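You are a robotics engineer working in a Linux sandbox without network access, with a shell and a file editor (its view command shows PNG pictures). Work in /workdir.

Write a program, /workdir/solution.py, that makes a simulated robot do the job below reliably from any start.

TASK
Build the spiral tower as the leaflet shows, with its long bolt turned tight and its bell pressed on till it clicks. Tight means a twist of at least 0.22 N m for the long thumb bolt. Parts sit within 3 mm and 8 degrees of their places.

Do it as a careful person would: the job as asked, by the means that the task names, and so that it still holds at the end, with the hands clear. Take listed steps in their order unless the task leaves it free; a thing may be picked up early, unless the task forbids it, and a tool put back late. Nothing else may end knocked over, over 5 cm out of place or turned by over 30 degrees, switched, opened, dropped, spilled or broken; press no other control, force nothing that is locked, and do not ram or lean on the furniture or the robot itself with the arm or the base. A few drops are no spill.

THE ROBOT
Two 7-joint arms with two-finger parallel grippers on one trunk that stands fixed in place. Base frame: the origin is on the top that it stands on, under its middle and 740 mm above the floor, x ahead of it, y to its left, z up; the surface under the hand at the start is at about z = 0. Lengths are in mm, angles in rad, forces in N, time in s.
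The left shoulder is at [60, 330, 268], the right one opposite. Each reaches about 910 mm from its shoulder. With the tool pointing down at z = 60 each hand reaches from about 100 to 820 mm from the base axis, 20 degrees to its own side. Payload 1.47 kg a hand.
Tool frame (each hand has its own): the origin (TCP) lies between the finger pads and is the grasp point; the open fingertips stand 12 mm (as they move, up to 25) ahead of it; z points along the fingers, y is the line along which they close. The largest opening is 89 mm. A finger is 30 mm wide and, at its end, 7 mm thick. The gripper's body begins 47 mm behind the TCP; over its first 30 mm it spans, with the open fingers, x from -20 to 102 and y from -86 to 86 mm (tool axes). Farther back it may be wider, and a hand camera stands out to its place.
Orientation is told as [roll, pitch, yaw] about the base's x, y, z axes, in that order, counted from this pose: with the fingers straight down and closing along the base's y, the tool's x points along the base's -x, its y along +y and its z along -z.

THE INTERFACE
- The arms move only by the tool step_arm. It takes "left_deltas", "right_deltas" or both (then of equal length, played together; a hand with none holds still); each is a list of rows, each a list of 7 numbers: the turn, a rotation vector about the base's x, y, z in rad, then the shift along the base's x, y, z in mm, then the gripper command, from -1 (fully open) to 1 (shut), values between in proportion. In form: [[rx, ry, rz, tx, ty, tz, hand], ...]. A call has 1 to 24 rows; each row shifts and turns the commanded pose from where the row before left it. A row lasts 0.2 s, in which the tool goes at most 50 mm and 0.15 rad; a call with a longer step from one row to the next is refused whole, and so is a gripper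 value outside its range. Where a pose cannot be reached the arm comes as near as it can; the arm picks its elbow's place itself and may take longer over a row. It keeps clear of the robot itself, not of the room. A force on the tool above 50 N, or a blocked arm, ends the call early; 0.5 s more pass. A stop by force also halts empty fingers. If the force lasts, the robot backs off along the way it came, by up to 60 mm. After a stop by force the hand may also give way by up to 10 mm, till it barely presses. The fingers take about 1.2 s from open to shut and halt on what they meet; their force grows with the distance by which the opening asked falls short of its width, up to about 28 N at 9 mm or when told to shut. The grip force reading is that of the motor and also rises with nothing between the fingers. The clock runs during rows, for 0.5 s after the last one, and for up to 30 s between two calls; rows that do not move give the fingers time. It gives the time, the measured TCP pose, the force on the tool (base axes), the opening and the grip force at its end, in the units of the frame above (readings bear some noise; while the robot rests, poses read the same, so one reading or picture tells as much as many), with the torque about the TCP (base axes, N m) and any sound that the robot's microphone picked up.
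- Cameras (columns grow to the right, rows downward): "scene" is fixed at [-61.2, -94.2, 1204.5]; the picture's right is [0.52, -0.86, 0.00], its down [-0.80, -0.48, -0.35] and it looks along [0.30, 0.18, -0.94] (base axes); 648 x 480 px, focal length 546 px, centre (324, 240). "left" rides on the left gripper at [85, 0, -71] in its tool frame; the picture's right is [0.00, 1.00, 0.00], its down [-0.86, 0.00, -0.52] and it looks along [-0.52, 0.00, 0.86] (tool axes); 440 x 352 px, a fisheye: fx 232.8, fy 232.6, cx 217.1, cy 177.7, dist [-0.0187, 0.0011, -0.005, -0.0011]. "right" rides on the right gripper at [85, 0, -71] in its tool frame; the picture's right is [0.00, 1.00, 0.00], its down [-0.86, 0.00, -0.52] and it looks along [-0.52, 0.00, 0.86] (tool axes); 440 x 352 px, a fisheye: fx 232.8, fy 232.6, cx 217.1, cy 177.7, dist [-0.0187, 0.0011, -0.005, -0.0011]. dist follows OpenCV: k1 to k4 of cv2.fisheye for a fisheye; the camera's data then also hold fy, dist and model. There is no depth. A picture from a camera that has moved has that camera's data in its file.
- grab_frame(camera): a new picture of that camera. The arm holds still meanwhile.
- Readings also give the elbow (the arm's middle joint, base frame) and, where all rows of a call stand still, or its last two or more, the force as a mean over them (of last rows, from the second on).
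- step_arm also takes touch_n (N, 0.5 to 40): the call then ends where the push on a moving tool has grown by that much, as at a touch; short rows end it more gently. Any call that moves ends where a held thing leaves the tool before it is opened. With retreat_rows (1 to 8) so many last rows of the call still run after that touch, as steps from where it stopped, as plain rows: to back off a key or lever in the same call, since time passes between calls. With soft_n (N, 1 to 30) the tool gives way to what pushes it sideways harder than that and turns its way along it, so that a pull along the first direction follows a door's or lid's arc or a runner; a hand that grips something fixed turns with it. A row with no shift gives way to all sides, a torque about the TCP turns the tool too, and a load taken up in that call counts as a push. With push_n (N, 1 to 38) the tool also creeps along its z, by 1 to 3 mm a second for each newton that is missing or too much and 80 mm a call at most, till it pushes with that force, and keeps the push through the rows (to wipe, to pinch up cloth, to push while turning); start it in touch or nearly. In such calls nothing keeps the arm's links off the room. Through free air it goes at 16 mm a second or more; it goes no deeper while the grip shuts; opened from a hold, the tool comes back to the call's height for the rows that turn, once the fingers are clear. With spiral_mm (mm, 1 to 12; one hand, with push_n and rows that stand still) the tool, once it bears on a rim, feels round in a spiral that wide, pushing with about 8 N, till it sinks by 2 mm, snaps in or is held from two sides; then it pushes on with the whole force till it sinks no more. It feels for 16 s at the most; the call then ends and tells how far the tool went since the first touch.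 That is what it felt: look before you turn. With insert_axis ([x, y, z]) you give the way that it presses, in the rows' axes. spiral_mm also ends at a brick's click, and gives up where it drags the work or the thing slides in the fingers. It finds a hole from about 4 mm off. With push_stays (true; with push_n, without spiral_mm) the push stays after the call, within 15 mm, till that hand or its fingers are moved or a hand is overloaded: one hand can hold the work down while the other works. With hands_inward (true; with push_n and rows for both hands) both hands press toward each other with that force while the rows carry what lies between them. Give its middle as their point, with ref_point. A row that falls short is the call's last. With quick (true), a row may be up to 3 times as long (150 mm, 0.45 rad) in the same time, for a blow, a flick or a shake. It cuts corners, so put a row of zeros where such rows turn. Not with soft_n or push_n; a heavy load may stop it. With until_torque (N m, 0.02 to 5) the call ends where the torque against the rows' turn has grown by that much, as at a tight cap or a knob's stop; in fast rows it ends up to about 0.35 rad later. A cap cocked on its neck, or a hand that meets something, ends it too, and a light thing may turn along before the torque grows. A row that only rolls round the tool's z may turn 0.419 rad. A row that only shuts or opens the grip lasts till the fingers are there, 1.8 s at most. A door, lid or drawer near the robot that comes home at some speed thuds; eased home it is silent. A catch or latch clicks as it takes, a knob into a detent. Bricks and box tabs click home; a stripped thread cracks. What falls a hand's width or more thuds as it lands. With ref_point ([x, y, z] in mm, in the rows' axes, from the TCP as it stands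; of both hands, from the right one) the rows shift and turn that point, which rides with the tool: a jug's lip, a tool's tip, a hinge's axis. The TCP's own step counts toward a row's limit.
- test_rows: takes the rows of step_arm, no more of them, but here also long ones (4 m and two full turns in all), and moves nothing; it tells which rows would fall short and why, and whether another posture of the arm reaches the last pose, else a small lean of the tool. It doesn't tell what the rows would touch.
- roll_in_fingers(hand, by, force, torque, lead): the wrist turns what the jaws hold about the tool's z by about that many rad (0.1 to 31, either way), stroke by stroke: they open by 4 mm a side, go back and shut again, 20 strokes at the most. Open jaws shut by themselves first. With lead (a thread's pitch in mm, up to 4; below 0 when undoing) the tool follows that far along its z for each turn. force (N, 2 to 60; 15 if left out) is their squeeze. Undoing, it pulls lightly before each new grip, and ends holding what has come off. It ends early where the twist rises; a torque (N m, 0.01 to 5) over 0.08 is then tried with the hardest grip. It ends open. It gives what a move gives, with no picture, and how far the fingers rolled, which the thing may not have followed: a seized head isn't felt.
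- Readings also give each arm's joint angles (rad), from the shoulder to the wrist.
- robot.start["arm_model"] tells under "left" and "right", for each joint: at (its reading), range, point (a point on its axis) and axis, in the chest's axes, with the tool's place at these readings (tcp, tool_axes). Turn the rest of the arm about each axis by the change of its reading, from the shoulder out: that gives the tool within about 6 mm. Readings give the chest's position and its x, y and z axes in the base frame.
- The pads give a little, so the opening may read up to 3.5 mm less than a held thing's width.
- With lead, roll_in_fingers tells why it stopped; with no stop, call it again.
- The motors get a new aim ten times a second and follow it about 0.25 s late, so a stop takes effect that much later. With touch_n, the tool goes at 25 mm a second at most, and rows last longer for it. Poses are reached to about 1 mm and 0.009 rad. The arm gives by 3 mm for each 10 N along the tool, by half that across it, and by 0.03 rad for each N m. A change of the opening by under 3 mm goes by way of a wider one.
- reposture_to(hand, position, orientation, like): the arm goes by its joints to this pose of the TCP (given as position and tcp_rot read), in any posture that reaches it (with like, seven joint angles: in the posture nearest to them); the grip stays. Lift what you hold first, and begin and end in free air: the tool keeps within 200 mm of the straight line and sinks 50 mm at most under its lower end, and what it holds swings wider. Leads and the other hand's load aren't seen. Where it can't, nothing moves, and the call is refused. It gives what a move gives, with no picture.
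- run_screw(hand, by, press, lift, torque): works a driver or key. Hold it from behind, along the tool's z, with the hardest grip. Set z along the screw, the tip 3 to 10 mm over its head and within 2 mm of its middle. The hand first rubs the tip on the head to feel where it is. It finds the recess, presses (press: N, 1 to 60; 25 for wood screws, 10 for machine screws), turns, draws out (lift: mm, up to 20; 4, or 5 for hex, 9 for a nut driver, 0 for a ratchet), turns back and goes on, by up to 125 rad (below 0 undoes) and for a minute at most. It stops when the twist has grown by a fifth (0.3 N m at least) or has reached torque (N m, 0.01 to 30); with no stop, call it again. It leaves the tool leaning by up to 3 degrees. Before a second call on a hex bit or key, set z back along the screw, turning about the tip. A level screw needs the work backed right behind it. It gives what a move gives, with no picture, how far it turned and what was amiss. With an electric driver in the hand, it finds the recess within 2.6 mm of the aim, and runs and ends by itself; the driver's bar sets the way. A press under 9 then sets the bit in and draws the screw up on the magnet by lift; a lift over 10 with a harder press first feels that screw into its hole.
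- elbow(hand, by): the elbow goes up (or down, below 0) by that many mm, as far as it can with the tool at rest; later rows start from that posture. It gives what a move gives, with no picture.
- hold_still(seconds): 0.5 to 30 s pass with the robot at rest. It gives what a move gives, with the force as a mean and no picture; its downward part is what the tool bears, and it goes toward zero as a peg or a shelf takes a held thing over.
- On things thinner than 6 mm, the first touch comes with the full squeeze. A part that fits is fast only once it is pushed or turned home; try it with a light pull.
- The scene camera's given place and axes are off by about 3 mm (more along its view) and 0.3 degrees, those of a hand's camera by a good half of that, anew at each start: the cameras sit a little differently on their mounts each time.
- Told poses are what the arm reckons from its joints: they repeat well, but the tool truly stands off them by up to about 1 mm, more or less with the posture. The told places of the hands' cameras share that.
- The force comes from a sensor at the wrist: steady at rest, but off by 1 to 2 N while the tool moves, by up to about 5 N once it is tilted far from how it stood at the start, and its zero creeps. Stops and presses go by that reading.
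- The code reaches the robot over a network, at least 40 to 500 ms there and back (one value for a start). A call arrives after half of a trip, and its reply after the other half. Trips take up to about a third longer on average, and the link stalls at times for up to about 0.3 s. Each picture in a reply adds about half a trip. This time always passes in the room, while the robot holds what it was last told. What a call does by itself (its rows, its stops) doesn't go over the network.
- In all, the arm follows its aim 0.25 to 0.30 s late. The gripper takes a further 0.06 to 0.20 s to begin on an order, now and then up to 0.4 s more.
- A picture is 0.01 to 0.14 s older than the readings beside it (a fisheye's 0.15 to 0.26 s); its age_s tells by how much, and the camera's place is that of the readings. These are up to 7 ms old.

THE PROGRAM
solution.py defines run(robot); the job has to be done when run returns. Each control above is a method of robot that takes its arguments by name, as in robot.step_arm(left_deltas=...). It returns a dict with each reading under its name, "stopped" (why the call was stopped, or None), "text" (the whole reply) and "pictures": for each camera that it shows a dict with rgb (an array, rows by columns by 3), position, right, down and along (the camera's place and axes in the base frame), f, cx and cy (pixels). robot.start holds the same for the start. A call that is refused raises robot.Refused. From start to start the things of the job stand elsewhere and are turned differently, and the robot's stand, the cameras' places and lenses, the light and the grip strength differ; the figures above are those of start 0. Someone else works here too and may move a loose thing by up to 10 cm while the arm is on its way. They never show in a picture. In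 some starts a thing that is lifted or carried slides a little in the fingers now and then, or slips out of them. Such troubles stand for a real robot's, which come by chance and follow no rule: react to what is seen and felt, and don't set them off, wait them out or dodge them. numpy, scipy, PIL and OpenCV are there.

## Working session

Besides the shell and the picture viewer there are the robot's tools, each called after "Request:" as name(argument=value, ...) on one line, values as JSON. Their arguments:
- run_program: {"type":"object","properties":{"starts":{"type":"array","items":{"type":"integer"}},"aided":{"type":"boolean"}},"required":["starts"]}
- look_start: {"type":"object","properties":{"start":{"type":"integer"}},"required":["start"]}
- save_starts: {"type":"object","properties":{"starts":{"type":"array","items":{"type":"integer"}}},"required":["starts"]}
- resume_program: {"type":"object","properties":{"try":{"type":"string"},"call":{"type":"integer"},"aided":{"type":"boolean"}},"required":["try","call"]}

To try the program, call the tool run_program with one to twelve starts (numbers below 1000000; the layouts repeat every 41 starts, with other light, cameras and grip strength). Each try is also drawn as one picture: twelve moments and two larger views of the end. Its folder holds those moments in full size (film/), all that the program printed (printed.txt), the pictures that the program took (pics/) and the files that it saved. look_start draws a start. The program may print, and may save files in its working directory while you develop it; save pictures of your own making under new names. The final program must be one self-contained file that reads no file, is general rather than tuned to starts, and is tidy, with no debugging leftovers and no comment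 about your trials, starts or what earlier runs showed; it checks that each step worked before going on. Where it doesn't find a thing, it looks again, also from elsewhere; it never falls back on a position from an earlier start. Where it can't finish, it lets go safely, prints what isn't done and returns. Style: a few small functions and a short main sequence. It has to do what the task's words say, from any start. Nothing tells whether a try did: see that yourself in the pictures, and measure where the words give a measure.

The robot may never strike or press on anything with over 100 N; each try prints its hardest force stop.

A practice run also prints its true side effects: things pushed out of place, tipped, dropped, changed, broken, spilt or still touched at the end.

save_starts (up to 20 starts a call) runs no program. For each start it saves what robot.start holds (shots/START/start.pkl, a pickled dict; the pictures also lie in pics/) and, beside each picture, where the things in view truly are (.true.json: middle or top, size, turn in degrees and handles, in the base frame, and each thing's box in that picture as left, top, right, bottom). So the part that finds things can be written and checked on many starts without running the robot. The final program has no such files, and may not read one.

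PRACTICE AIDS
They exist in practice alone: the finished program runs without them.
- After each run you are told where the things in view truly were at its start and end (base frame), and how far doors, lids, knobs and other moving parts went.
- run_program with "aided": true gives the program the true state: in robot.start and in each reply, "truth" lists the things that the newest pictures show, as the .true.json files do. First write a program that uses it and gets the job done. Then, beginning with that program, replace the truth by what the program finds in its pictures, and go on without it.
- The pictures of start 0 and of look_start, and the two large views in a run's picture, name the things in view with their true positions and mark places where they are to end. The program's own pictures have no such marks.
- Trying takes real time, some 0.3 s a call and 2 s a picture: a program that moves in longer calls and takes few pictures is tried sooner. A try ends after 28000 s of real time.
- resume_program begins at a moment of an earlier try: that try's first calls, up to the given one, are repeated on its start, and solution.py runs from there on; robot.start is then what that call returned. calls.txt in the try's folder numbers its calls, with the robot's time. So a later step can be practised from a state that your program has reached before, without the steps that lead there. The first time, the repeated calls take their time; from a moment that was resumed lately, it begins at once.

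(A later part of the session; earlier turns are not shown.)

```bash
cd /workdir; cat src/c_vision.py src/d_find.py
```

```text
# ---------------------------------------------------------------- pictures

class View:
    """A picture from a hand's fisheye camera; hidden holds triangles that block its sight."""

    def __init__(self, picture, arm, hidden=()):
        self.lens, self.arm, self.hidden = picture, arm, list(hidden)
        self.told = np.eye(4)
        axes = np.column_stack([picture[k] for k in ("right", "down", "along")])
        self.told[:3, :3] = Rotation.from_matrix(axes).as_matrix()
        self.told[:3, 3] = picture["position"]
        self.frame = self.told @ arm.mount
        self.rgb = cv2.GaussianBlur(picture["rgb"].astype(np.float32), (0, 0), 0.6)
        self.tone = 40 * np.log(self.rgb + 40)
        gy, gx = np.gradient(self.tone, axis=(0, 1))
        xx, xy, yy = (cv2.GaussianBlur((a * b).sum(2), (0, 0), 0.7) for a, b in ((gx, gx), (gx, gy), (gy, gy)))
        self.grain = np.dstack([xx - yy, 2 * xy]) / (xx + yy + 4)[..., None]

    @property
    def eye(self):
        return self.frame[:3, 3]

    def project(self, points):
        p = (points - self.eye) @ self.frame[:3, :3]
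        r = np.maximum(norm(p[..., :2]), 1e-9)
        angle = np.minimum(np.arctan2(r, p[..., 2]), 1.3)
        bent = angle * np.polyval([*self.lens["dist"][::-1], 1], angle ** 2)
        scale = (bent / r)[..., None] * (self.lens["f"], self.lens["fy"])
        return p[..., :2] * scale + (self.lens["cx"], self.lens["cy"])

    def shows(self, pixels):
        off = pixels - (self.lens["cx"], self.lens["cy"])
        return (norm(off) < 222) & np.all((pixels > 3) & (pixels < np.array(self.rgb.shape[1::-1]) - 4), -1)

    def covered(self, points, tris):
        """Which of the points lie behind one of the triangles."""
        tris = tris - self.eye
        tris = tris[np.linalg.det(tris) < -1e-3]
        rays = (points - self.eye) * (1 - 0.6 / norm(points - self.eye))[:, None]
        a, b, c = np.linalg.inv(tris).transpose(2, 0, 1).astype(np.float32) @ rays.T.astype(np.float32)
        return ((a > 0) & (b > 0) & (c > 0) & (a + b + c > 1)).any(0)

    def edges(self, shape, T):
        """Indices of the shape's edge points that can be seen when it stands at T."""
        rays = shape.points - apply(inv(T), self.eye)
        left, right = np.sum(rays * shape.left, 1) < 0, np.sum(rays * shape.right, 1) < 0
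        index = np.flatnonzero((left ^ right) | (left & shape.sharp))
        index = index[self.shows(self.project(apply(T, shape.points[index])))]
        for tris in [*self.hidden, apply(T, shape.tris)]:
            index = index[~self.covered(apply(T, shape.points[index]), tris)]
        return index

    def across(self, shape, T, index):
        """Pixels of edge points, and the picture's unit vectors across those edges."""
        pixels = self.project(apply(T, shape.points[index]))
        along = self.project(apply(T, shape.points[index] + 0.5 * shape.tangents[index])) - pixels
        return pixels, along[:, ::-1] * (1, -1) / np.maximum(norm(along), 1e-6)[:, None]

    def agreement(self, pixels, normals):
        """Mean over edge points of how clearly the picture shows a line of their direction (up to 1)."""
        grain = cv2.remap(self.grain, pixels.astype(np.float32), None, cv2.INTER_LINEAR)
        nx, ny = normals.T
        return np.sum(grain[..., 0] * (nx * nx - ny * ny) + grain[..., 1] * 2 * nx * ny, -1) / (len(nx) + 10)

    def gaps(self, pixels, normals, reach):
        """How far across each edge the picture's own line lies, and the weight that it deserves."""
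        steps = np.arange(-reach - 1, reach + 1.01, 0.5)
        spots = pixels[:, None] + steps[:, None] * normals[:, None]
        along = (normals[:, ::-1] * (1, -1))[:, None]
        tone = sum(cv2.remap(self.tone, (spots + k * along).astype(np.float32), None, cv2.INTER_CUBIC)
                   for k in (-1, 0, 1)) / 3
        slope = norm(tone[:, 2:] - tone[:, :-2])
        before, peak, after = slope[:, :-2], slope[:, 1:-1], slope[:, 2:]
        clear = peak ** 2 / (peak ** 2 + 4.0) * ((peak >= before) & (peak > after))
        gap = steps[2:-2] + 0.25 * (before - after) / np.minimum(before - 2 * peak + after, -1e-6)
        best = np.arange(len(pixels)), np.argmax(clear * np.exp(-2 * (steps[2:-2] / reach) ** 2), 1)
        gap = np.clip(gap[best], -reach, reach)
        return gap, clear[best] / (1 + (gap / (0.35 * reach)) ** 2) ** 2

    def equations(self, shape, T, reach):
        """For each visible edge point: its place, pixels moved per mm of shift, gap and weight."""
        index = self.edges(shape, T)
        if not len(index):
            return np.zeros((0, 3)), np.zeros((0, 3)), np.zeros(0), np.zeros(0)
        points = apply(T, shape.points[index])
        pixels, normals = self.across(shape, T, index)
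        slope = np.stack([np.sum((self.project(points + 0.1 * e) - pixels) * normals, 1) / 0.1
                          for e in np.eye(3)], 1)
        return (points, slope, *self.gaps(pixels, normals, reach))


def match(view, shape, T):
    """How well the picture shows the shape at T, from about 0 to 1."""
    index = view.edges(shape, T)
    if not len(index):
        return 0.0
    pixels, normals = view.across(shape, T, index)
    return view.agreement(pixels[None], normals)[0]


def shuffle(view, shape, T, span, turn, ways=np.eye(3)[:2]):
    """The best pose on a grid of shifts along two ways and of turns about the upright."""
    index = view.edges(shape, T)
    if not len(index):
        return T
    shifts = np.array(list(itertools.product(np.linspace(-span, span, 15), repeat=2))) @ ways
    best = []
    for angle in np.linspace(-turn, turn, 7 if turn else 1):
        turned = nudged(T, [0, 0, 0, 0, 0, angle])
        pixels = view.project(apply(turned, shape.points[index]) + shifts[:, None])
        scores = view.agreement(pixels, view.across(shape, turned, index)[1])
        best.append((scores.max(), *shifts[scores.argmax()], 0, 0, angle))
    return nudged(T, max(best)[1:])


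def refine(views, shape, T, doubt, expected=None, reaches=(4, 3, 3, 2, 2, 2)):
    """The pose at which the shape's edges lie on the pictures' lines.

    doubt tells how far (mm and rad, base axes) it may be from the expected pose."""
    expected = T if expected is None else expected
    stiffness = np.diag(1 / np.square(doubt))
    for reach in reaches:
        H, b = stiffness.copy(), stiffness @ twist_between(T, expected)
        for view in views:
            points, slope, gap, weight = view.equations(shape, T, reach)
            J = np.c_[slope, np.cross(points - T[:3, 3], slope)]
            H += J.T @ (J * weight[:, None])
            b += J.T @ (weight * gap)
        T = nudged(T, np.linalg.solve(H, b))
    return T


def calibrate(views, shape, T):
    """How a camera really sits on its hand, and where the shape lies, from views all round it."""
    doubt = np.array([30, 30, 0.5, 1e-3, 1e-3, 0.3, 3, 3, 3, 0.007, 0.007, 0.007])
    total = np.zeros(12)
    for reach in (10, 8, 8, 6, 6, 4, 3, 3, 2, 2):
        H, b = np.diag(1 / doubt ** 2), -total / doubt ** 2
        for view in views:
            view.frame = view.told @ nudged(np.eye(4), total[6:])
            points, slope, gap, weight = view.equations(shape, T, reach)
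            axes = view.frame[:3, :3]
            J = np.c_[slope, np.cross(points - T[:3, 3], slope),
                      -slope @ axes, -np.cross(points - view.eye, slope) @ axes]
            H += J.T @ (J * weight[:, None])
            b += J.T @ (weight * gap)
        step = np.linalg.solve(H, b)
        T, total = nudged(T, step[:6]), total + step
    return nudged(np.eye(4), total[6:]), T


# ---------------------------------------------------------------- finding things from above

CELL, MAP_LEVEL = 2.0, 8.0
MAP_CORNER, MAP_SIZE = np.array([-200.0, -1100.0]), np.array([1200, 2100])
PLACES = np.dstack([*np.indices((MAP_SIZE / CELL).astype(int)), np.ones((MAP_SIZE / CELL).astype(int))])
PLACES = PLACES * (CELL, CELL, MAP_LEVEL) + (*MAP_CORNER, 0)


def fill(canvas, polygons, values):
    for polygon, value in zip(np.round(np.asarray(polygons)[..., ::-1] * 8).astype(np.int32), values):
        cv2.fillConvexPoly(canvas, polygon, value, cv2.LINE_8, 3)
    return canvas


def square(size):
    return np.ones((int(size) // 2 * 2 + 1,) * 2, np.uint8)


def median(light, size):
    return cv2.medianBlur((light * 45).astype(np.uint8), size) / 45


def ramp_up(value, low, high):
    return np.clip((value - low) / (high - low), 0, 1)


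def overlap(sure, outline):
    """Shared area of a colour and an outline over their joint area, counted near the outline."""
    shared = np.sum(sure * outline)
    return shared / (outline.sum() + np.sum(sure * cv2.dilate(outline, square(9))) - shared)


class Plan:
    """A view laid flat on the table, with how surely each cell shows each colour."""

    def __init__(self, view):
        self.view = view
        coarse, size = PLACES[1::3, 1::3], PLACES.shape[1::-1]
        pixels, steep = view.project(coarse), (view.eye[2] - MAP_LEVEL) / norm(coarse - view.eye)
        seen = view.shows(pixels) & (steep > 0.45)
        for tris in view.hidden:
            seen[seen] = ~view.covered(coarse[seen], tris)
        pixels, self.steep, seen = (cv2.resize(layer.astype(np.float32), size) for layer in (pixels, steep, seen))
        self.seen = cv2.erode(seen, square(3)) > 0.99
        r, g, b = np.log(cv2.remap(view.rgb, pixels, None, cv2.INTER_LINEAR) + 8).transpose(2, 0, 1)
        self.warmth, self.light = r - b, (r + g + b) / 3
        self.colours = {name: np.float16(sure * self.seen) for name, sure in self.sort(r - b, g - (r + b) / 2).items()}

    def sort(self, warm, green):
        grey = ramp_up(warm, -0.4, -0.2) * ramp_up(warm, 0.45, 0.3) * ramp_up(green, 0.3, 0.15)
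        table = self.seen & (grey > 0.9)
        table = table if table.sum() > 500 else self.seen
        tint = warm - np.quantile(warm[table], 0.3)
        table = table & (tint < 0.06)
        ground = median(np.where(table, self.light, np.median(self.light[table])), 71)
        around, near = median(self.light, 27), median(self.light, 9)
        gold = ramp_up(green - 0.13 * warm, 0.02, 0.06) * ramp_up(warm, 0.1, 0.3) * ramp_up(green - warm, 0.1, -0.1)
        orange = np.maximum(ramp_up(warm, 0.75, 0.95), ramp_up(warm, 0.25, 0.5) * ramp_up(green, 0.03, -0.02))
        return {"green": ramp_up(green, 0.4, 0.7) * ramp_up(green - warm, 0, 0.2),
                "blue": ramp_up(warm, -0.3, -0.45) * ramp_up(green, 0.3, 0.15),
                "brass": cv2.dilate(gold, square(3)) * 0.7 + 0.3 * gold,
                "orange": orange * (1 - gold),
                "wood": ramp_up(warm, 0.25, 0.4) * ramp_up(warm, 1.1, 0.95) * ramp_up(green, 0.25, 0.18),
                "white": grey * ramp_up(self.light - ground + 2 * np.clip(tint, -0.05, 0.12), 0.1, 0.35),
                "black": ramp_up(around - self.light, 0.4, 0.75) * ramp_up(abs(warm), 0.65, 0.4) * (green < 0.3),
                "steel": ramp_up(abs(self.light - near), 0.05, 0.25) * ramp_up(warm, -0.55, -0.35) * (warm < 0.3)}

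    def cast(self, points):
        """The cells at which these points appear."""
        eye = self.view.eye
        flat = eye[:2] + (points[..., :2] - eye[:2]) * (eye[2] - MAP_LEVEL) / (eye[2] - points[..., 2:])
        return (flat - MAP_CORNER) / CELL

    def outline(self, tris, corner, size):
        """The share of each cell of a window that the triangles cover."""
        tris = tris[np.linalg.det(tris - self.view.eye) < 0]
        fine = fill(np.zeros(np.multiply(size, 3), np.uint8), (self.cast(tris) - corner) * 3 + 1, itertools.repeat(1))
        return cv2.resize(fine.astype(np.float32), tuple(size[::-1]), interpolation=cv2.INTER_AREA)

    def without(self, parts):
        """A copy in which these parts have no colour."""
        taken = np.zeros(self.seen.shape, np.uint8)
        for part in parts:
            fill(taken, self.cast(part.tris), itertools.repeat(1))
        free, rest = cv2.dilate(taken, square(5)) == 0, copy.copy(self)
        rest.colours = {name: sure * free for name, sure in self.colours.items()}
        return rest

    def blobs(self, colour):
        """Middle and half size (cells) of each patch of a colour."""
        mask = cv2.morphologyEx((self.colours[colour] > 0.5).astype(np.uint8), cv2.MORPH_CLOSE, square(3))
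        stats = cv2.connectedComponentsWithStats(mask)[2][1:]
        return [(np.array([top + h // 2, left + w // 2]), max(w, h) // 2, area)
                for left, top, w, h, area in stats if area * CELL ** 2 > 70]

    def best_pose(self, kind, rest, middle, half):
        """The pose near a patch at which a part explains most of its colour, and how well (0 to 1)."""
        eye, anchor = self.view.eye, apply(rest, kind.coats[0][1].reshape(-1, 3))
        anchor = (anchor.min(0) + anchor.max(0)) / 2
        spot = eye[:2] + (middle * CELL + MAP_CORNER - eye[:2]) * (eye[2] - anchor[2]) / (eye[2] - MAP_LEVEL)
        centred = pose(-anchor[0], -anchor[1]) @ rest
        size = norm(apply(centred, kind.shape.corners)[:, :2]).max()
        span = 2 * PI / (kind.turns or 1) if kind.turns or abs(rest[2, 2]) < 0.99 else 0
        best, slack = (-np.inf, 0.0, rest), half // 2 + 4
        for yaw in np.linspace(0, span, int(span * size / 6) + 1, endpoint=False):
            T = pose(*spot, 0, yaw) @ centred
            cells = self.cast(apply(T, kind.shape.corners))
            corner = np.floor(cells.min(0)).astype(int) - 4
            extent = np.ceil(cells.max(0)).astype(int) + 5 - corner
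            if np.any(corner < slack) or np.any(corner + extent + slack > self.seen.shape):
                continue
            window = tuple(slice(c - slack, c + e + slack) for c, e in zip(corner, extent))
            layers = [(self.colours[colour][window], self.outline(apply(T, tris), corner, extent))
                      for colour, tris in kind.coats]
            gain = sum(cv2.matchTemplate((sure - 0.4 * self.seen[window]).astype(np.float32), outline, cv2.TM_CCORR)
                       for sure, outline in layers)
            if gain.max() > best[0]:
                i, j = np.unravel_index(gain.argmax(), gain.shape)
                share = np.prod([overlap(sure[i:i + extent[0], j:j + extent[1]], outline) for sure, outline in layers])
                best = gain.max(), share ** (1 / len(layers)), pose((i - slack) * CELL, (j - slack) * CELL) @ T
        return best[1:]

    def sightings(self, kind, rests, heights):
        """(overlap, part) for each place at which a part of this kind could lie."""
        least = 0.1 * np.prod(np.sort(np.ptp(kind.coats[0][1].reshape(-1, 3), axis=0))[1:]) / CELL ** 2
        found, plan = [], self
        for _ in range(2):
            for (middle, half, area), rest in itertools.product(plan.blobs(kind.colour), rests):
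                rest = raised(rest, heights.floor(middle * CELL + MAP_CORNER) * (kind not in (BASE, TRAY)))
                share, T = plan.best_pose(kind, rest, middle, half) if area > least else (0, None)
                if share > 0.3:
                    found.append((share, Part(kind, T)))
            plan = self.without([part for _, part in found])
        return found


def border(plans, axis, start, end):
    """The clearest long straight line on the bare table between two places on a base axis, or None."""
    steps = []
    for plan in plans:
        busy = ~plan.seen | (sum(plan.colours[c] for c in ("blue", "green", "orange")) > 0.3)
        bare = (cv2.dilate(busy.astype(np.uint8), square(11)) == 0) & (PLACES[..., 0] > 150)
        bare &= (PLACES[..., 0] < 650) if axis else (abs(PLACES[..., 1]) < 800)
        shade = np.stack([plan.light, 3 * plan.warmth])
        step = np.roll(shade, 2, axis + 1) - np.roll(shade, -2, axis + 1)
        middle = np.ma.median(np.ma.array(step, mask=np.stack([~bare] * 2)), 2 - axis)
        steps.append(abs(middle.filled(0)).sum(0) * (bare.sum(1 - axis) > 60))
    places = np.arange(len(steps[0])) * CELL + MAP_CORNER[axis]
    score = np.max(steps, 0) * ((places - start) * (places - end) < 0)
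    lines = places[score > max(0.15, 0.5 * score.max())]
    return min(lines, key=lambda line: abs(line - start), default=None)


def find_leaflet(plans):
    """Where the lower edge of the leaflet stands: the broad pale patch at the far side of the table."""
    paper = sum(p.colours["white"] * p.steep for p in plans) / (sum(p.seen * p.steep for p in plans) + 1e-6)
    half = int(LEAFLET_WIDTH / 2 / CELL)
    pattern = np.full((30, 2 * half + 40), -1, np.float32)
    pattern[15:, 20:-20] = 1
    score = cv2.filter2D(paper.astype(np.float32), -1, pattern)
    score *= (abs(PLACES[..., 0] - 520) < 110) & (abs(PLACES[..., 1]) < 400)
    return pose(*PLACES[np.unravel_index(score.argmax(), score.shape)][:2])


def resting_poses(kind):
    """The ways in which a part can lie on a level surface, the usual one first."""
    volumes = np.linalg.det(kind.shape.tris)
    middle = volumes @ kind.shape.tris.sum(1) / 4 / volumes.sum()
    faces = ConvexHull(kind.shape.corners).equations
    heights = -faces[:, :3] @ middle - faces[:, 3]
    downs = [] if kind is BOLT else [-UP]
    for down, height in sorted(zip(faces[:, :3], heights), key=lambda face: face[1]):
        stable = np.all(faces[:, :3] @ (middle + height * down) + faces[:, 3] < 0.01)
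        if kind.turns != 1:
            down = np.array([-norm(down[:2]), 0, down[2]])
        if stable and all(down @ other < 0.85 for other in downs):
            downs.append(down)
    poses = []
    for down in downs:
        T = pose(pitch=-np.arccos(np.clip(-down[2], -1, 1))) @ pose(yaw=PI - np.arctan2(down[1], down[0] - 1e-9))
        poses.append(raised(T, -apply(T, kind.shape.corners)[:, 2].min()))
    return poses


class Part:
    def __init__(self, kind, T):
        self.kind, self.T, self.seated, self.lost = kind, T, False, False
        self.move, self.failed = None, []

    @property
    def tris(self):
        return apply(self.T, self.kind.shape.tris)

    @property
    def middle(self):
        return apply(self.T, self.kind.shape.corners.min(0) / 2 + self.kind.shape.corners.max(0) / 2)

    def overlaps(self, other):
        a, b = (cv2.convexHull(p.tris.reshape(-1, 3)[:, :2].astype(np.float32)) for p in (self, other))
        return cv2.intersectConvexConvex(a, b)[0] > 0.6 * min(cv2.contourArea(a), cv2.contourArea(b))


def polish(view, kind, T, span=5):
    """A rough pose, shifted and turned on the level until it fits the picture's lines."""
    turn = 0.02 if kind in (BASE, BOLT, TRAY) else 0.12 * bool(kind.turns or T[2, 2] < 0.9)
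    return refine([view], kind.shape, shuffle(view, kind.shape, T, span, turn), [3, 3, 0.05, 1e-3, 1e-3, 0.1])


def spot(plans, kinds, known, heights, fallen=False):
    """Parts of the wanted kinds (one entry each) that the plans show apart from the known ones."""
    found, wanted = [], list(kinds)
    for colour in dict.fromkeys(kind.colour for kind in wanted):
        options = []
        for plan in (plan.without(known + found) for plan in plans):
            for kind in dict.fromkeys(kind for kind in wanted if kind.colour == colour):
                rests = resting_poses(kind)
                for share, part in plan.sightings(kind, rests if fallen else rests[:1], heights):
                    if heights.walls.enclose(part.middle):
                        part.T = polish(plan.view, kind, part.T)
                        options.append((share * match(plan.view, kind.shape, part.T), part))
        note(colour, [(p.kind.name[:7], int(p.middle[0]), int(p.middle[1]), int(q*100)) for q, p in sorted(options, key=lambda o: -o[0]) if q > .15])  # DEV
        for quality, part in sorted(options, key=lambda option: -option[0]):
            if quality > 0.13 and part.kind in wanted and not any(p.kind.colour == colour and part.overlaps(p) for p in found):
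                wanted.remove(part.kind)
                found.append(part)
    return found
```

```bash
cd /workdir; cat src/e_arm.py src/f_plan.py
```

```text
# ---------------------------------------------------------------- the hand and the room round it

DOWN = np.diag([-1.0, 1.0, -1.0, 1.0])
CAMERA = np.array([85.0, 0.0, -71.0])
FULLY_OPEN, PLAY = 89.0, 9.0
BODY = [(-38, 38, -62, 62, -250, -45), (40, 104, -25, 25, -110, -48), (-78, -40, -25, 25, -180, -120)]


class Trouble(Exception):
    """A step did not go as it should."""


def fingertip(opening):
    """How far the fingers reach ahead of the TCP; they swing forward as they close."""
    return np.sqrt(55 ** 2 - (35.5 - (FULLY_OPEN - opening) / 2) ** 2) - 30


def finger_boxes(opening, tip):
    """Pads, ribs and knuckles as (x0, x1, y0, y1, z0, z1) in the tool frame."""
    y = opening / 2
    one = [(-15, 15, y, y + 7, tip - 40, tip), (-7, 7, y + 7, y + 14, tip - 45, tip - 9),
           (-19, 19, y, y + 42, -80, tip - 42)]
    return [b for x0, x1, y0, y1, z0, z1 in one for b in ((x0, x1, y0, y1, z0, z1), (x0, x1, -y1, -y0, z0, z1))]


def hand_tris(T, opening):
    return apply(T, np.concatenate([box(*b) for b in finger_boxes(opening, fingertip(opening)) + BODY[:1]]))


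@functools.lru_cache(None)
def hand_points(width, play):
    """Points that fill the fingers and the rest of a hand that is about to close on this width."""
    def filled(boxes, spacing):
        return np.array([p for b in boxes for p in itertools.product(
            *[np.linspace(lo, hi, int((hi - lo) / spacing) + 2) for lo, hi in np.reshape(b, (3, 2))])])
    boxes = finger_boxes(width + play, fingertip(width))
    return filled(boxes[:4], 4.5), filled(boxes[4:] + BODY, 18)


class Heights:
    """The height of whatever stands on each square millimetre of the table."""

    def __init__(self, solids, walls):
        tris = np.concatenate(solids)
        tris = tris[np.cross(tris[:, 1] - tris[:, 0], tris[:, 2] - tris[:, 0])[:, 2] > 1e-3]
        tris = tris[np.argsort(tris[..., 2].max(1))]
        exact = fill(np.zeros(MAP_SIZE, np.float32), tris[..., :2] - MAP_CORNER, tris[..., 2].max(1).tolist())
        front, right = (np.array([walls.front, walls.right]) - MAP_CORNER).astype(int)
        exact[front:] = exact[:, :right] = 2000
        self.walls, self.near, self.wide = walls, cv2.dilate(exact, square(3)), cv2.dilate(exact, square(21))

    def at(self, points, wide=False):
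        cells = np.clip(np.round(points[..., :2] - MAP_CORNER), 0, MAP_SIZE - 1).astype(int)
        return (self.wide if wide else self.near)[cells[..., 0], cells[..., 1]]

    def floor(self, point):
        """The level on which a loose part lies here: that of the table, of a tray or of the base."""
        around = point[:2] + 12 * np.array(list(itertools.product((-1, 0, 1), repeat=2)))
        height = np.median(self.at(around))
        return 0.0 if height < 2 else TRAY_FLOOR if height < BOARD_TOP - 1 else BOARD_TOP

    def above(self, points, wide=False):
        """The least height of these points over what is below them."""
        return np.min(points[..., 2] - self.at(points, wide))

    def passes(self, points):
        """Whether these points are high enough to travel, also over a loose part that was moved unseen."""
        return self.above(points, wide=True) > 14 and points[:, 2].min() > 45

    def under_hand(self, T, width):
        """The room left under a hand that stands at T, a little more open than the width."""
        fingers, body = hand_points(round(width), PLAY)
        return min(self.above(apply(T, fingers)), self.above(apply(T, body), wide=True) - 4)


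class Walls(NamedTuple):
    right: float
    left: float
    front: float

    def enclose(self, point):
        return self.right < point[1] < self.left and 0 < point[0] < self.front


# ---------------------------------------------------------------- the arms

class Arm:
    def __init__(self, robot, side):
        self.robot, self.side, self.mount = robot, side, np.eye(4)
        self.model = {key: np.array(value, float) for key, value in robot.start["arm_model"][side].items()}
        self.chest = pose(*robot.start["chest position"])
        self.shoulder = apply(self.chest, self.model["point"][0])
        self.outward = np.sign(self.shoulder[1])
        self.home = pose(*self.shoulder[:2], 550) @ pose(260, yaw=PI) @ DOWN
        self.command, self.load, self.neighbour, self.solved, self.clicked = -1.0, None, None, {}, False
        self.read(robot.start)

    def read(self, reply):
        roll, pitch, yaw = reply[self.side + "_tcp_rot"]
        self.T = pose(*reply[self.side + "_position"], yaw, pitch, roll) @ DOWN
        self.q = np.array(reply[self.side + "_joint angles"])
        self.width, self.force = reply[self.side + "_gripper_width"], np.array(reply[self.side + "_contact_force"])
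        self.clicked |= bool(re.search("heard.*(snap|click)", reply["text"]))
        return reply.get("stopped")

    def chain(self, q):
        """The tool's pose, and a point on and the axis of each joint, at these joint angles."""
        m, R, t, points, axes = self.model, np.eye(3), self.chest[:3, 3], [], []
        for turn, point, axis in zip(Rotation.from_rotvec(m["axis"] * (q - m["at"])[:, None]).as_matrix(),
                                     m["point"], m["axis"]):
            points.append(R @ point + t)
            axes.append(R @ axis)
            R, t = R @ turn, points[-1] - R @ turn @ point
        T = np.eye(4)
        T[:3, :3], T[:3, 3] = R @ m["tool_axes"].T, R @ m["tcp"] + t
        return T, np.array(points), np.array(axes)

    def bend(self, T):
        """Joint angles, elbow straight up, that put the TCP and the tool's z as in T; the roll is left open."""
        wrist = T[:3, 3] - 247 * T[:3, 2] - self.shoulder
        q = np.array([np.arctan2(wrist[1], wrist[0]) * self.model["axis"][0, 2], 0, 0, 2, 0, 1.2, 0])
        for _ in range(25):
            now, points, axes = self.chain(q)
            miss = np.r_[(T[:3, 3] - now[:3, 3]) / 300, T[:3, 2] - now[:3, 2]]
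            if norm(miss) < 2e-3:
                return q
            J = np.c_[np.cross(axes, now[:3, 3] - points) / 300, np.cross(axes, now[:3, 2])].T * (1, 1, 0, 1, 1, 1, 0)
            step = np.linalg.solve(J.T @ J + 1e-3 * np.eye(7), J.T @ miss)
            q = q + step * min(1, 0.5 / abs(step).max())
        return None

    def solve(self, T):
        """Joint angles for a tool pose that is well within reach, else None."""
        key = tuple(np.round(np.r_[T[:3, 3], 200 * T[:3, 2]]))
        if key not in self.solved:
            q = self.bend(T) if norm(T[:3, 3] - 247 * T[:3, 2] - self.shoulder) < 730 else None
            self.solved[key] = None if q is None else (q, *self.chain(q))
        if self.solved[key] is None:
            return None
        q, now, _, axes = self.solved[key]
        q = np.r_[q[:6], np.arctan2(np.cross(now[:3, 0], T[:3, 0]) @ axes[6], now[:3, 0] @ T[:3, 0])]
        low, high = np.transpose([(-2.6, 2.6), (-1.2, 1.8), (-1, 1), (0.65, 3.06), (-1.3, 1.3), (0.2, 2.7), (-2.85, 2.85)])
        return q if np.all((low < q) & (q < high)) else None

    def balls(self, q):
        """Centres and radii of balls that enclose the arm, from the shoulder to the camera."""
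        T, at, _ = self.chain(q)
        centres = [at[0], (at[0] + at[2]) / 2, at[3], (at[3] + at[4]) / 2, at[4], at[6], *apply(T, [(0, 0, -70), CAMERA])]
        return np.array(centres), np.array([118, 110, 88, 75, 62, 55, 80, 35])

    def clear(self, q, heights):
        """Whether elbow, forearm and wrist are clear of the room, and the whole arm of the other one at its home."""
        (centres, radii), (others, their_radii) = self.balls(q), self.neighbour
        rim = np.array([(np.cos(a), np.sin(a), -0.6) for a in np.arange(12) * PI / 6])
        return (heights.above(centres[2:6, None] + radii[2:6, None, None] * rim, wide=True) > 0
                and np.all(norm(centres[:, None] - others) > radii[:, None] + their_radii))

    def reaches(self, T, heights, rise=0):
        """Whether the arm can hold the tool at T and at a rise above it."""
        postures = (self.solve(raised(T, z)) for z in {0, rise})
        return all(q is not None and self.clear(q, heights) for q in postures)

    def outline(self):
        """Points of the hand and of what it holds, in the tool frame."""
        points = hand_points(round(self.width), 0)
        return np.concatenate([points[0][::3], points[1]] + (
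            [apply(self.load.held, self.load.kind.shape.points[::3])] if self.load else []))

    def rows(self, rows, **options):
        """Runs rows of (shift, turn); tells why they were stopped, if they were."""
        rows = [[*map(float, row[3:]), *map(float, row[:3]), self.command] for row in rows]
        for first in range(0, len(rows), 24):
            stopped = self.read(self.robot.step_arm(**{self.side + "_deltas": rows[first:first + 24]}, **options))
            if stopped:
                return stopped
        return None

    def line(self, T, step=20.0, **options):
        """Moves the tool straight to T."""
        twist = twist_between(self.T, T)
        count = int(max(norm(twist[:3]) / step, norm(twist[3:]) / 0.08)) + 1
        return self.rows([twist / count] * count, **options)

    def move(self, T, step=25.0, **options):
        """Moves the tool straight to T through what should be free air."""
        stopped = self.line(T, step, **options)
        if not stopped and norm(self.T[:3, 3] - T[:3, 3]) > 4:
            stopped = self.line(T, step, **options)
        if stopped or norm(self.T[:3, 3] - T[:3, 3]) > 6:
            raise Trouble(stopped or "the hand fell short")

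    def settle(self, T, point=(0, 0, 0)):
        """Moves to T and corrects until a point that rides with the tool is closely there."""
        for _ in range(4):
            self.move(T, 12)
            if norm((apply(T, point) - apply(self.T, point)) * (1, 1, 0.3)) < 0.35:
                break

    def grip(self, opening):
        self.command = float(np.clip(1 - 2 * opening / FULLY_OPEN, -1, 1))
        self.rows([np.zeros(6)])

    def level(self, start, goal, heights):
        """The lowest level at which the joints can swing from above one pose to above another, or None."""
        outline = self.outline()
        for level in np.arange(min(start[2, 3], goal[2, 3]), max(start[2, 3], goal[2, 3], 330) + 60, 15):
            first, last = (self.solve(at_least(T, level)) for T in (start, goal))
            if start is self.T:
                first = self.q if first is None or self.solve(start) is None else self.q + first - self.solve(start)
            if first is not None and last is not None and all(
                    heights.passes(apply(self.chain(q)[0], outline)) and (self.clear(q, heights) or norm(q - first) < 0.4)
                    for q in np.linspace(first, last, int(abs(last - first).max() / 0.05) + 2)):
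                return level
        return None

    def swing(self, goal, level):
        """Up, across by the joints and down, so that the elbow stays as planned; tells whether the robot agreed."""
        above = at_least(goal, level)
        if level > self.T[2, 3] + 2:
            self.move(at_least(self.T, level))
        try:
            stopped = self.read(self.robot.reposture_to(
                hand=self.side, position=above[:3, 3].tolist(), like=self.solve(above).tolist(),
                orientation=Rotation.from_matrix((above @ DOWN)[:3, :3]).as_euler("xyz").tolist()))
        except self.robot.Refused:
            return False
        if stopped:
            raise Trouble(stopped)
        if level > goal[2, 3] + 2:
            self.move(goal)
        return True

    def go(self, goal, heights):
        """Travels to a pose, directly or by way of a place nearer to the shoulder."""
        detours = [[pose(*self.shoulder[:2], z, bearing) @ pose(reach, yaw=PI) @ DOWN]
                   for z, reach, bearing in itertools.product((200, 320), (380, 290), (0, 0.5, -0.5, 1, -1))]
        for stops in [[]] + detours:
            levels = []
            for start, stop in zip([self.T] + stops, stops + [goal]):
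                levels.append(None if None in levels else self.level(start, stop, heights))
            if None not in levels and all(self.swing(stop, level) for stop, level in zip(stops + [goal], levels)):
                return
        raise Trouble("there is no clear way")

    def look(self, others=()):
        """A picture taken at rest; the hand and the other given triangles are known to block it."""
        self.rows([np.zeros(6)])
        picture = self.robot.grab_frame(camera=self.side)["pictures"][self.side]
        return View(picture, self, [hand_tris(self.T, self.width), ROBOT_FEET, *others])


# ---------------------------------------------------------------- choosing grips

LOOK_HEIGHT, HOVER = 70.0, 24.0
LEANS = np.radians([0, 180, *[side * lean for lean in (15, 25, 35, *range(45, 180, 15)) for side in (1, -1)]])


class Move(NamedTuple):
    cost: float
    arm: Arm
    hold: np.ndarray    # the tool's pose in the part's frame
    width: float
    fits: bool          # whether the part can go onto its seat in this grip
    goal: np.ndarray = None


def seats_well(kind, hold):
    """Most parts are seated with an upright hand; the bolt with a leaning one whose camera sees its tip."""
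    lean = np.arctan2(hold[2, 0], -hold[2, 2])
    return -0.85 < lean < -0.55 if kind is BOLT else abs(lean) < 0.1


def bite(grip, hold):
    """How far the line that a grip touches reaches into the pads of a hand that holds the part so."""
    x, _, z = apply(inv(hold), grip.point + np.outer(np.linspace(-1, 1, 5), grip.depth * UP)).T
    return np.minimum(fingertip(grip.width) - z, 1.5 * (15 - abs(x))).max()


def holds(part, heights):
    """(cost, hold, width, fits) for each way in which a hand could close on the part as it lies."""
    for grip, flip, lean in itertools.product(part.kind.grips, (0, PI), LEANS):
        turn = pose(*grip.point, grip.angle - PI / 2 + flip, lean) @ DOWN
        slopes = (part.T @ turn)[2, :3]
        tilt = np.arccos(np.clip(-slopes[2], -1, 1))
        options = []
        for side in (0, 5, -5, 9, -9, 12, -12) if tilt < 0.95 and abs(slopes[1]) < 0.45 else ():
            T = part.T @ turn @ pose(side, 0, grip.depth - fingertip(grip.width))
            hold = inv(part.T) @ raised(T, max(0, 0.2 - heights.under_hand(T, grip.width)))
            if bite(grip, hold) > 4:
                cost = 2 * tilt + 10 / bite(grip, hold) + abs(side) / 40 + (not grip.fits) / 2
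                options.append((cost, hold, grip.width, grip.fits and seats_well(part.kind, turn)))
        if options:
            yield min(options, key=lambda option: option[0])


def strain(arm, T):
    """How awkward a pose is for the arm."""
    q = arm.solve(T)
    return max(0, abs(q[6]) - 2.2) + 2 * max(0, 1.1 - q[3], q[3] - 2.9) + abs(q[4]) / 2 + abs(q[0]) / 4


def pickups(part, arms, heights):
    """The moves that pick the part up, best first; those like one that has failed come later."""
    options = []
    for (cost, hold, width, fits), arm in itertools.product(holds(part, heights), arms):
        T = part.T @ hold
        if arm.reaches(T, heights, LOOK_HEIGHT):
            away = twist_between(arm.T, raised(T, LOOK_HEIGHT))
            cost += strain(arm, T) + min(norm(away[:3]) / 60 + 2 * norm(away[3:]), 0.7)
            cost += sum(0.4 + (norm(twist_between(hold, old.hold)[3:]) < 0.6) for old in part.failed if old.arm is arm)
            options.append(Move(cost, arm, hold, width, fits))
    return sorted(options, key=lambda move: move.cost)


def deliveries(move, goals, heights, rise):
    """The move, completed by each of the goals at which its hand can let go."""
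    for goal in goals:
        T = goal @ move.hold
        if move.arm.reaches(T, heights, rise):
            room = heights.under_hand(T, move.width)
            turn = abs(move.arm.solve(T)[6] - move.arm.q[6]) / 8 if move.arm.load else 0
            if room > 0:
                yield move._replace(cost=move.cost + strain(move.arm, T) + turn + max(0, 1 - room / 8) / 2, goal=goal)


def best_seating(move, kind, seat, heights):
    """The move, completed by the best of the turns in which the part suits its seat; or None."""
    count = kind.turns or 24
    goals = [seat @ pose(yaw=2 * PI * i / count) for i in range(count)]
    return cheapest(deliveries(move, goals, heights, kind.socket + HOVER))


def cheapest(moves):
    return min(filter(None, moves), key=lambda move: move.cost, default=None)


def direct_move(part, seat, arms, heights, cleared):
    """The best move that takes the part straight to its seat, or None; cleared is the map without the part."""
    best = None
    for move in pickups(part, arms, heights):
        if move.fits and (best is None or move.cost < best.cost):
            best = cheapest([best, best_seating(move, part.kind, seat, cleared)])
    return best


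def free_places(part, heights, rest):
    """Poses in which the part would rest on a bare level patch, the nearest to the arms' best reach first."""
    rest = pose(*-apply(rest, part.kind.shape.corners.mean(0))[:2]) @ rest
    points = apply(rest, part.kind.shape.points[::2])
    spots = itertools.product(range(212, 521, 28), range(-560, 561, 28))
    for x, y in sorted(spots, key=lambda spot: norm(spot - part.middle[:2]) + 2 * abs(spot[0] - 370) + abs(spot[1])):
        for yaw in np.arange(8) * PI / 4 + heading(part.T @ inv(rest)):
            floor = heights.at(apply(pose(x, y, 0, yaw), points), wide=True)
            if floor.max() < TRAY_FLOOR + 0.1 and np.ptp(floor) < 0.1:
                yield pose(x, y, floor[0], yaw) @ rest


def staging_move(part, seat, arms, heights, cleared):
    """A move that lays the part where it can be taken to its seat, or None."""
    moves = pickups(part, arms, heights)[:40]
    places = itertools.islice(free_places(part, cleared, resting_poses(part.kind)[0]), 1500 * bool(moves))
    options = (cheapest(done for move in moves for done in deliveries(move, [place], cleared, HOVER + 30)) for place in places)
    for move in itertools.islice(filter(None, options), 100):
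        if direct_move(Part(part.kind, move.goal), seat, arms, cleared, cleared):
            return move._replace(fits=False)
    return None
```

```bash
cd /workdir; cat src/g_job.py src/h_work.py
```

```text
# ---------------------------------------------------------------- the bench and what stands on it

class Bench:
    def __init__(self, robot):
        self.robot, self.arms = robot, [Arm(robot, "left"), Arm(robot, "right")]
        for arm, other in (self.arms, self.arms[::-1]):
            arm.neighbour = other.balls(other.solve(other.home))
        self.parts, self.base, self.leaflet = [], None, []
        self.walls, self.fixtures = Walls(-470, 800, 665), [apply(pose(475, y), LEAFLET) for y in (-220, 0, 220)]

    def heights(self, without=None):
        return Heights([ROBOT_FEET, *self.fixtures, *[part.tris for part in self.parts if part is not without]], self.walls)

    def built(self):
        return [part for part in self.parts if part.seated]

    def go(self, arm, goal):
        """Sends the other arm home and this one to a pose."""
        for mover, T in [(other, other.home) for other in self.arms if other is not arm] + [(arm, goal)]:
            away = twist_between(mover.T, T)
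            if norm(away[:3]) > 8 or norm(away[3:]) > 0.1:
                mover.go(T, self.heights(without=mover.load))

    def look(self, arm):
        return arm.look(self.leaflet)

    def toward(self, part, view):
        """The view, knowing which other parts may stand in front of this one."""
        view = copy.copy(view)
        view.hidden = view.hidden + [other.tris for other in self.parts if other is not part and not other.lost
                                     and norm(other.middle[:2] - part.middle[:2]) < 170]
        return view

    def overview(self, x, y, height, arms=None, turns=(1.57, 2.4, 3.14, -2.4, -1.57)):
        """A view straight down from this place, by the nearer hand that gets there, or None."""
        heights = self.heights()
        for turn, arm in itertools.product(turns, arms or sorted(self.arms, key=lambda a: abs(a.shoulder[1] - y))):
            T = pose(x, y, height, -arm.outward * turn, 0.54) @ DOWN @ pose(*-CAMERA)
            if arm.reaches(T, heights) and heights.under_hand(T, FULLY_OPEN) > 50:
                self.go(arm, T)
                arm.grip(FULLY_OPEN)
                return self.look(arm)
        return None

    def sweep(self, x, height):
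        """Views along the whole table; both hands look at its middle, where their fingers hide something."""
        left, right = self.arms
        rows = self.walls.right + np.linspace(170, 1070, 6)
        places = [(y, right) for y in rows[rows < 90]] + [(y, left) for y in rows[rows > -180][::-1]]
        return [view for view in (self.overview(x, y, height, [arm]) for y, arm in places) if view]

    def outlooks(self, views, near):
        """One set of views after the other, each from new places."""
        yield views
        for turns in [(1.57, 2.4, 3.14, 0.8), (-1.57, -2.4, -0.8)] if near is not None else ():
            yield [self.overview(np.clip(near[0], 200, 520), near[1], 290, turns=turns)]
        for x, height in ((290, 270), (470, 330), (380, 340)):
            yield self.sweep(x, height)

    def search(self, kinds, views, lost=None):
        """Parts of these kinds that are not known yet, or the one that is lost."""
        found, wanted = [], list(kinds)
        known, heights = [part for part in self.parts if part is not lost], self.heights(without=lost)
        for tries, views in enumerate(self.outlooks(views, lost and lost.middle)):
            plans = [Plan(view) for view in views if view]
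            for part in spot(plans, wanted, known + found, heights, fallen=bool(lost or tries)):
                wanted.remove(part.kind)
                found.append(part)
            if not wanted:
                return found
        raise Trouble("not found: " + ", ".join(kind.name for kind in wanted))

    def survey(self):
        """Finds the walls, the leaflet, the trays and all the parts, and calibrates both hand cameras."""
        right = self.arms[1]
        first = View(self.robot.start["pictures"]["right"], right, [hand_tris(right.T, right.width), ROBOT_FEET])
        self.walls = self.walls._replace(right=border([Plan(first)], 1, -440, -1000) or min(-470, right.T[1, 3] - 100))
        views = self.sweep(380, 340)
        self.map_room(views)
        self.parts = [self.base] = self.search([BASE], views)
        for arm in self.arms:
            self.calibrate(arm)
        for view in views:
            view.frame = view.told @ view.arm.mount
        for tray in spot([Plan(view) for view in views], [TRAY, TRAY], [], self.heights()):
            T = refine(views, TRAY.shape, pose(*tray.T[:2, 3], 0, wrap(4 * heading(tray.T)) / 4), [5, 5, 0.1, 1e-3, 1e-3, 0.05])
            self.fixtures += [apply(T, TRAY.shape.tris)] + [apply(T, HOLDERS)] * int(T[1, 3] < self.base.T[1, 3])
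            note("tray", T[:2, 3], heading(T))  # DEV
        self.parts = self.parts + self.search(KINDS[1:], views)

    def map_room(self, views):
        stand = find_leaflet([Plan(view) for view in views])
        self.fixtures = [apply(stand, LEAFLET)]
        self.leaflet = [apply(stand @ pose(pitch=LEAFLET_LEAN), box(-5, 5, -208, 208, -5, 315))]
        for view in views:
            view.hidden += self.leaflet
        plans = [Plan(view) for view in views]
        self.walls = Walls(border(plans, 1, -440, -1000) or self.walls.right, border(plans, 1, 380, 1000) or 800,
                           border(plans, 0, 620, 900) or self.walls.front)
        note("walls", np.array(self.walls), stand[:2, 3])  # DEV

    def calibrate(self, arm):
        """Measures how the arm's camera sits from pictures all round the base."""
        heights, toward = self.heights(), self.base.middle[:2] - arm.shoulder[:2]
        middle = arm.shoulder[:2] + toward * np.clip(norm(toward), 300, 620) / norm(toward)
        middle[0] = min(middle[0], 380)
        bearing, views = np.arctan2(*(middle - arm.shoulder[:2])[::-1]), []
        for turn, z in ((0.7, 190), (2.3, 120), (4.0, 190), (5.6, 120)):
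            T = pose(*middle, z, bearing + turn) @ DOWN
            if arm.reaches(T, heights) and heights.under_hand(T, FULLY_OPEN) > 30:
                self.go(arm, T)
                views.append(self.look(arm))
        arm.mount, self.base.T = calibrate(views, BASE.shape, self.base.T)
        note("mount", arm.side, twist_between(np.eye(4), arm.mount) * [1, 1, 1, 57, 57, 57], self.base.T[:3, 3], heading(self.base.T), np.array([match(v, BASE.shape, self.base.T) for v in views]))  # DEV

    def refind(self, part, views=()):
        """Finds a part anew that is not where it was."""
        part.lost = True
        T = self.search([part.kind], views, part)[0].T
        if part is self.base:
            self.move_base(T @ pose(yaw=PI * (bool(self.built()) and abs(wrap(heading(T) - heading(part.T))) > PI / 2)))
        else:
            part.T = T
        part.lost = False
        note("refound", part.kind.name, part.T[:3, 3], part.T[:3, 2])  # DEV

    def move_base(self, T):
        shift = T @ inv(self.base.T)
        for part in [self.base, *self.built()]:
            part.T = shift @ part.T

    def track_base(self, view):
        """Follows the base, which gives a little when parts are pushed onto it."""
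        view = self.toward(self.base, view)
        T = refine([view], BASE.shape, shuffle(view, BASE.shape, self.base.T, 7, 0.03), [3, 3, 0.05, 1e-3, 1e-3, 0.05])
        note("base", match(view, BASE.shape, T), len(view.edges(BASE.shape, T)), twist_between(self.base.T, T)[[0, 1, 5]] * [1, 1, 57])  # DEV
        if match(view, BASE.shape, T) < 0.35:
            self.base.lost = True
            raise Trouble("the base has moved")
        self.move_base(T)

    def locate(self, arm, part):
        """Fits a loose part's pose to a close view; tells whether it was there."""
        view, shape = self.toward(part, self.look(arm)), part.kind.shape
        drop = self.heights(without=part).floor(part.middle) - apply(part.T, shape.corners)[:, 2].min()
        options = []
        for T in [raised(part.T, drop)] + [part.T] * int(abs(drop) > 1):
            flat = polish(view, part.kind, T, 7)
            free = refine([view], shape, flat, [3, 3, 2.5, 0.06, 0.06, 0.1], reaches=(6, 5, 4, 4, 3, 3, 2, 2))
            options += [(match(view, shape, T) - doubt - 0.01 * len(options), T) for T, doubt in ((flat, 0), (free, 0.04))]
        score, T = max(options, key=lambda option: option[0])
        note("locate", part.kind.name, np.array([o[0] for o in options]), T[:3, 3], twist_between(part.T, T), keep=(view, part.kind.name, T))  # DEV
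        if score < 0.38:
            self.refind(part, [self.look(arm)])
        else:
            part.T = T @ pose(yaw=np.arctan2(T[2, 1], T[2, 0])) if not part.kind.turns and abs(T[2, 2]) < 0.9 else T
        return score >= 0.38


# ---------------------------------------------------------------- handling parts

def plan(bench, part, seat):
    maps = bench.heights(), bench.heights(without=part)
    move = direct_move(part, seat, bench.arms, *maps) or staging_move(part, seat, bench.arms, *maps)
    if move is None:
        raise Trouble("no grip suits the " + part.kind.name)
    note("plan", move.arm.side, move.cost, move.fits, move.hold[:3, 3], move.hold[:3, 2], move.goal[:3, 3])  # DEV
    return move


def fetch(bench, part, seat):
    """Takes the part into a grip in which it can be seated, laying it down elsewhere first if need be."""
    seen = False
    for _ in range(10):
        part.move = move = plan(bench, part, seat)
        arm, above = move.arm, raised(part.T @ move.hold, LOOK_HEIGHT)
        away = twist_between(arm.T, above)
        if not seen or norm(away[:3]) > 15 or norm(away[3:]) > 0.25:
            bench.go(arm, above)
            arm.grip(FULLY_OPEN)
            seen = bench.locate(arm, part)
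            continue
        pick(bench, move, part)
        if move.fits:
            return arm
        lay(bench, arm, move.goal)
        seen = False
    raise Trouble("could not get hold of the " + part.kind.name)


def pick(bench, move, part):
    """Closes the hand on a part and measures how it lies in the fingers."""
    arm, T, kind = move.arm, part.T @ move.hold, part.kind
    arm.grip(move.width + PLAY)
    arm.move(raised(T, 50))
    arm.move(raised(T, 14), touch_n=8)
    arm.settle(raised(T, 14))
    stopped = arm.line(T, 2, touch_n=8)
    note("down", stopped and stopped[:50], twist_between(T, arm.T), arm.force)  # DEV
    if arm.T[2, 3] > T[2, 3] + 3.5:
        raise Trouble("the fingers met something at the " + kind.name)
    arm.grip(0)
    view = bench.toward(part, bench.look(arm))
    flat = part.T[2, 2] > 0.9999
    fitted = refine([view], kind.shape, shuffle(view, kind.shape, part.T, 3, 0.06 * bool(kind.turns)),
                    [2, 2, 0.2, 0.01, 0.01, 0.1] if flat else [2, 2, 1, 0.03, 0.03, 0.1])
    note("gripped", arm.width, match(view, kind.shape, fitted), twist_between(part.T, fitted), keep=(view, kind.name, fitted))  # DEV
    if abs(arm.width - move.width) > 5 or match(view, kind.shape, fitted) < 0.25:
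        raise Trouble("the fingers missed the " + kind.name)
    arm.load, part.T, part.origin = part, fitted, fitted
    part.held, part.width = inv(arm.T) @ fitted, arm.width


def sight_load(bench, arm):
    """Takes a picture and corrects how the part lies in the fingers, in which it may have slid."""
    part, shape = arm.load, arm.load.kind.shape
    view = bench.look(arm)
    if abs(arm.width - part.width) > 5:
        raise Trouble("the " + part.kind.name + " has slipped out")
    expected = arm.T @ part.held
    T = shuffle(view, shape, expected, 5, 0, np.array([UP, 0.1 * arm.T[:3, 1]]))
    part.T = refine([view], shape, T, [0.4, 0.4, 3, 0.02, 0.02, 0.03] if part.kind is not BOLT else [3, 3, 0.7, 0.02, 0.02, 0.1], expected)
    note("in hand", arm.width, match(view, shape, part.T), twist_between(expected, part.T), keep=(view, part.kind.name, part.T))  # DEV
    part.held = inv(arm.T) @ part.T
    return view


def release(arm):
    """Takes the push off the held part and lets it go."""
    part, arm.load = arm.load, None
    part.T = arm.T @ part.held
    if arm.force[2] > 4:
        arm.rows([[0, 0, 0.33 * arm.force[2], 0, 0, 0]])
    arm.grip(part.width + PLAY + 2)
    arm.move(raised(arm.T, 35))


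def lay(bench, arm, place):
    """Sets the held part down gently."""
    part = arm.load
    bench.go(arm, raised(place, HOVER + 30) @ inv(part.held))
    sight_load(bench, arm)
    arm.move(raised(place, 7) @ inv(part.held), touch_n=5)
    arm.line(raised(place, -1) @ inv(part.held), 1.5, touch_n=3)
    release(arm)
    part.T = place


def aim(bench, arm, receiver, place):
    """The seat's pose, from a view that shows the held part, the base and the part that receives it."""
    view = sight_load(bench, arm)
    bench.track_base(view)
    view = bench.toward(receiver, view)
    T = refine([view], receiver.kind.shape, receiver.T, [1, 1, 0.05, 1e-3, 1e-3, 0.015], reaches=(3, 3, 2, 2, 2))
    note("aim", match(view, receiver.kind.shape, T), len(view.edges(receiver.kind.shape, T)), twist_between(receiver.T, T)[[0, 1, 5]] * [1, 1, 57], keep=(view, receiver.kind.name, T))  # DEV
    return T @ inv(receiver.T) @ bench.base.T @ place


def insert(arm, seat):
    """Lowers the held part onto its seat, feeling round for it if it meets a rim; tells whether it is down."""
    part, kind = arm.load, arm.load.kind
    goal, slack, arm.clicked = seat @ inv(part.held), 12 if kind is BOLT else 2, False
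    arm.settle(raised(goal, kind.socket + 3), part.held[:3, 3])
    stopped = arm.line(raised(goal, kind.socket - 14 if kind is BOLT else -kind.push / 2), 1.5, touch_n=kind.push)
    if kind is BOLT and not stopped:
        stopped = arm.line(goal, 3, touch_n=kind.push)
    left = twist_between(seat, arm.T @ part.held)
    note("insert", stopped and stopped[:60], left, arm.force)  # DEV
    if left[2] > slack and not arm.clicked and kind is not BOLT and abs(arm.width - part.width) < 5:
        arm.rows([np.zeros(6)] * 2, push_n=max(kind.push, 10), spiral_mm=3, insert_axis=[0, 0, -1])
        left = twist_between(seat, arm.T @ part.held)
        note("spiral", left)  # DEV
    return arm.clicked if kind is BELL else left[2] <= slack


def confirm(bench, arm, part, seat):
    """Looks whether a part that was let go sits on its seat."""
    view, shape, place = bench.look(arm), part.kind.shape, inv(bench.base.T) @ seat
    bench.track_base(view)
    view, seat = bench.toward(part, view), bench.base.T @ place
    fits = [refine([view], shape, T, [0.7, 0.7, 2, 0.03, 0.03, 0.03]) for T in (part.T, seat, raised(seat, 5), raised(seat, 10))]
    part.T = max(fits, key=lambda T: match(view, shape, T))
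    off = twist_between(seat, part.T)
    note("after", np.array([match(view, shape, T) for T in fits]), off, keep=(view, part.kind.name, part.T))  # DEV
    if match(view, shape, part.T) < 0.3 or off[2] > (14 if part.kind is BOLT else 3) or norm(off[:2]) > 3:
        raise Trouble("the " + part.kind.name + " does not sit on its seat")


def fit(bench, kind, onto, place):
    """Fetches a part of this kind and seats it."""
    if bench.base.lost:
        bench.refind(bench.base)
    receiver = max((p for p in [bench.base, *bench.built()] if p.kind is onto), key=lambda p: p.T[2, 3])
    part = min((p for p in bench.parts if p.kind is kind and not p.seated),
               key=lambda p: (not p.failed, norm(p.middle - bench.base.middle)))
    if part.lost:
        bench.refind(part)
    arm = fetch(bench, part, bench.base.T @ place)
    move = best_seating(part.move._replace(hold=inv(part.held)), kind, bench.base.T @ place, bench.heights(without=part))
    place = inv(bench.base.T) @ (move or part.move).goal
    for _ in range(3):
        bench.go(arm, raised(bench.base.T @ place, kind.socket + HOVER) @ inv(part.held))
        seat = aim(bench, arm, receiver, place)
        if insert(arm, seat):
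            release(arm)
            confirm(bench, arm, part, seat)
            part.T, part.seated = part.T if kind is BOLT else bench.base.T @ place, True
            return
        arm.move(raised(seat, kind.socket + HOVER) @ inv(part.held))
    raise Trouble("the " + kind.name + " does not go in")


def tighten(bench):
    """Takes the bolt's knob from above and turns it until the twist is well over what the task asks."""
    bolt = next(part for part in bench.built() if part.kind is BOLT)
    heights, knob = bench.heights(), apply(bolt.T, (0, 0, 147 + fingertip(33)))
    grips = [(arm, pose(*knob, i * PI / 6) @ DOWN) for arm in bench.arms for i in range(12)]
    arm, T = min(((arm, T) for arm, T in grips if arm.reaches(T, heights, 50)),
                 key=lambda grip: strain(*grip) + abs(grip[0].solve(grip[1])[6]))
    bench.go(arm, raised(T, 45))
    arm.grip(50)
    view = bench.look(arm)
    bench.track_base(view)
    note("knob", match(view, BOLT.shape, bolt.T), keep=(view, "thumb bolt", bolt.T))  # DEV
    arm.move(T, touch_n=8)
    for _ in range(6):
        stopped = arm.read(bench.robot.roll_in_fingers(hand=arm.side, by=25, force=15, torque=0.32, lead=1.0))
        note("roll", stopped, arm.T[:3, 3])  # DEV
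        if stopped:
            break
    arm.grip(50)
    arm.move(raised(arm.T, 45))
    view = bench.look(arm)
    bench.track_base(view); note("knob", keep=(view, "thumb bolt", bolt.T))  # DEV


def recover(bench):
    """After a trouble: notes a part that has dropped, puts back one that is still held, and frees the fingers."""
    for arm in bench.arms:
        arm.rows([np.zeros(6)] * 2)
        part = arm.load
        if part and abs(arm.width - part.width) > 5:
            arm.load, part.lost = None, True
            part.T = pose(*(arm.T @ part.held)[:2, 3]) @ resting_poses(part.kind)[0]
        elif part:
            lay(bench, arm, part.origin)
        if arm.command > 0.99:
            arm.grip(arm.width + PLAY)


def attempt(bench, action, *arguments):
    """Does a step, recovering and trying again where it goes wrong."""
    for tries_left in range(5, -1, -1):
        try:
            return action(bench, *arguments)
        except Trouble as trouble:
            note("TROUBLE", trouble)  # DEV
            for part in bench.parts:
                part.failed, part.move = part.failed + [part.move] * (part.move is not None and not part.seated), None
            recover(bench)
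            if not tries_left:
                raise


def run(robot):
    bench = Bench(robot)
    bench.survey()
    for step in STEPS:
        attempt(bench, fit, *step)
        if step[0] is BOLT:
            attempt(bench, tighten)
```

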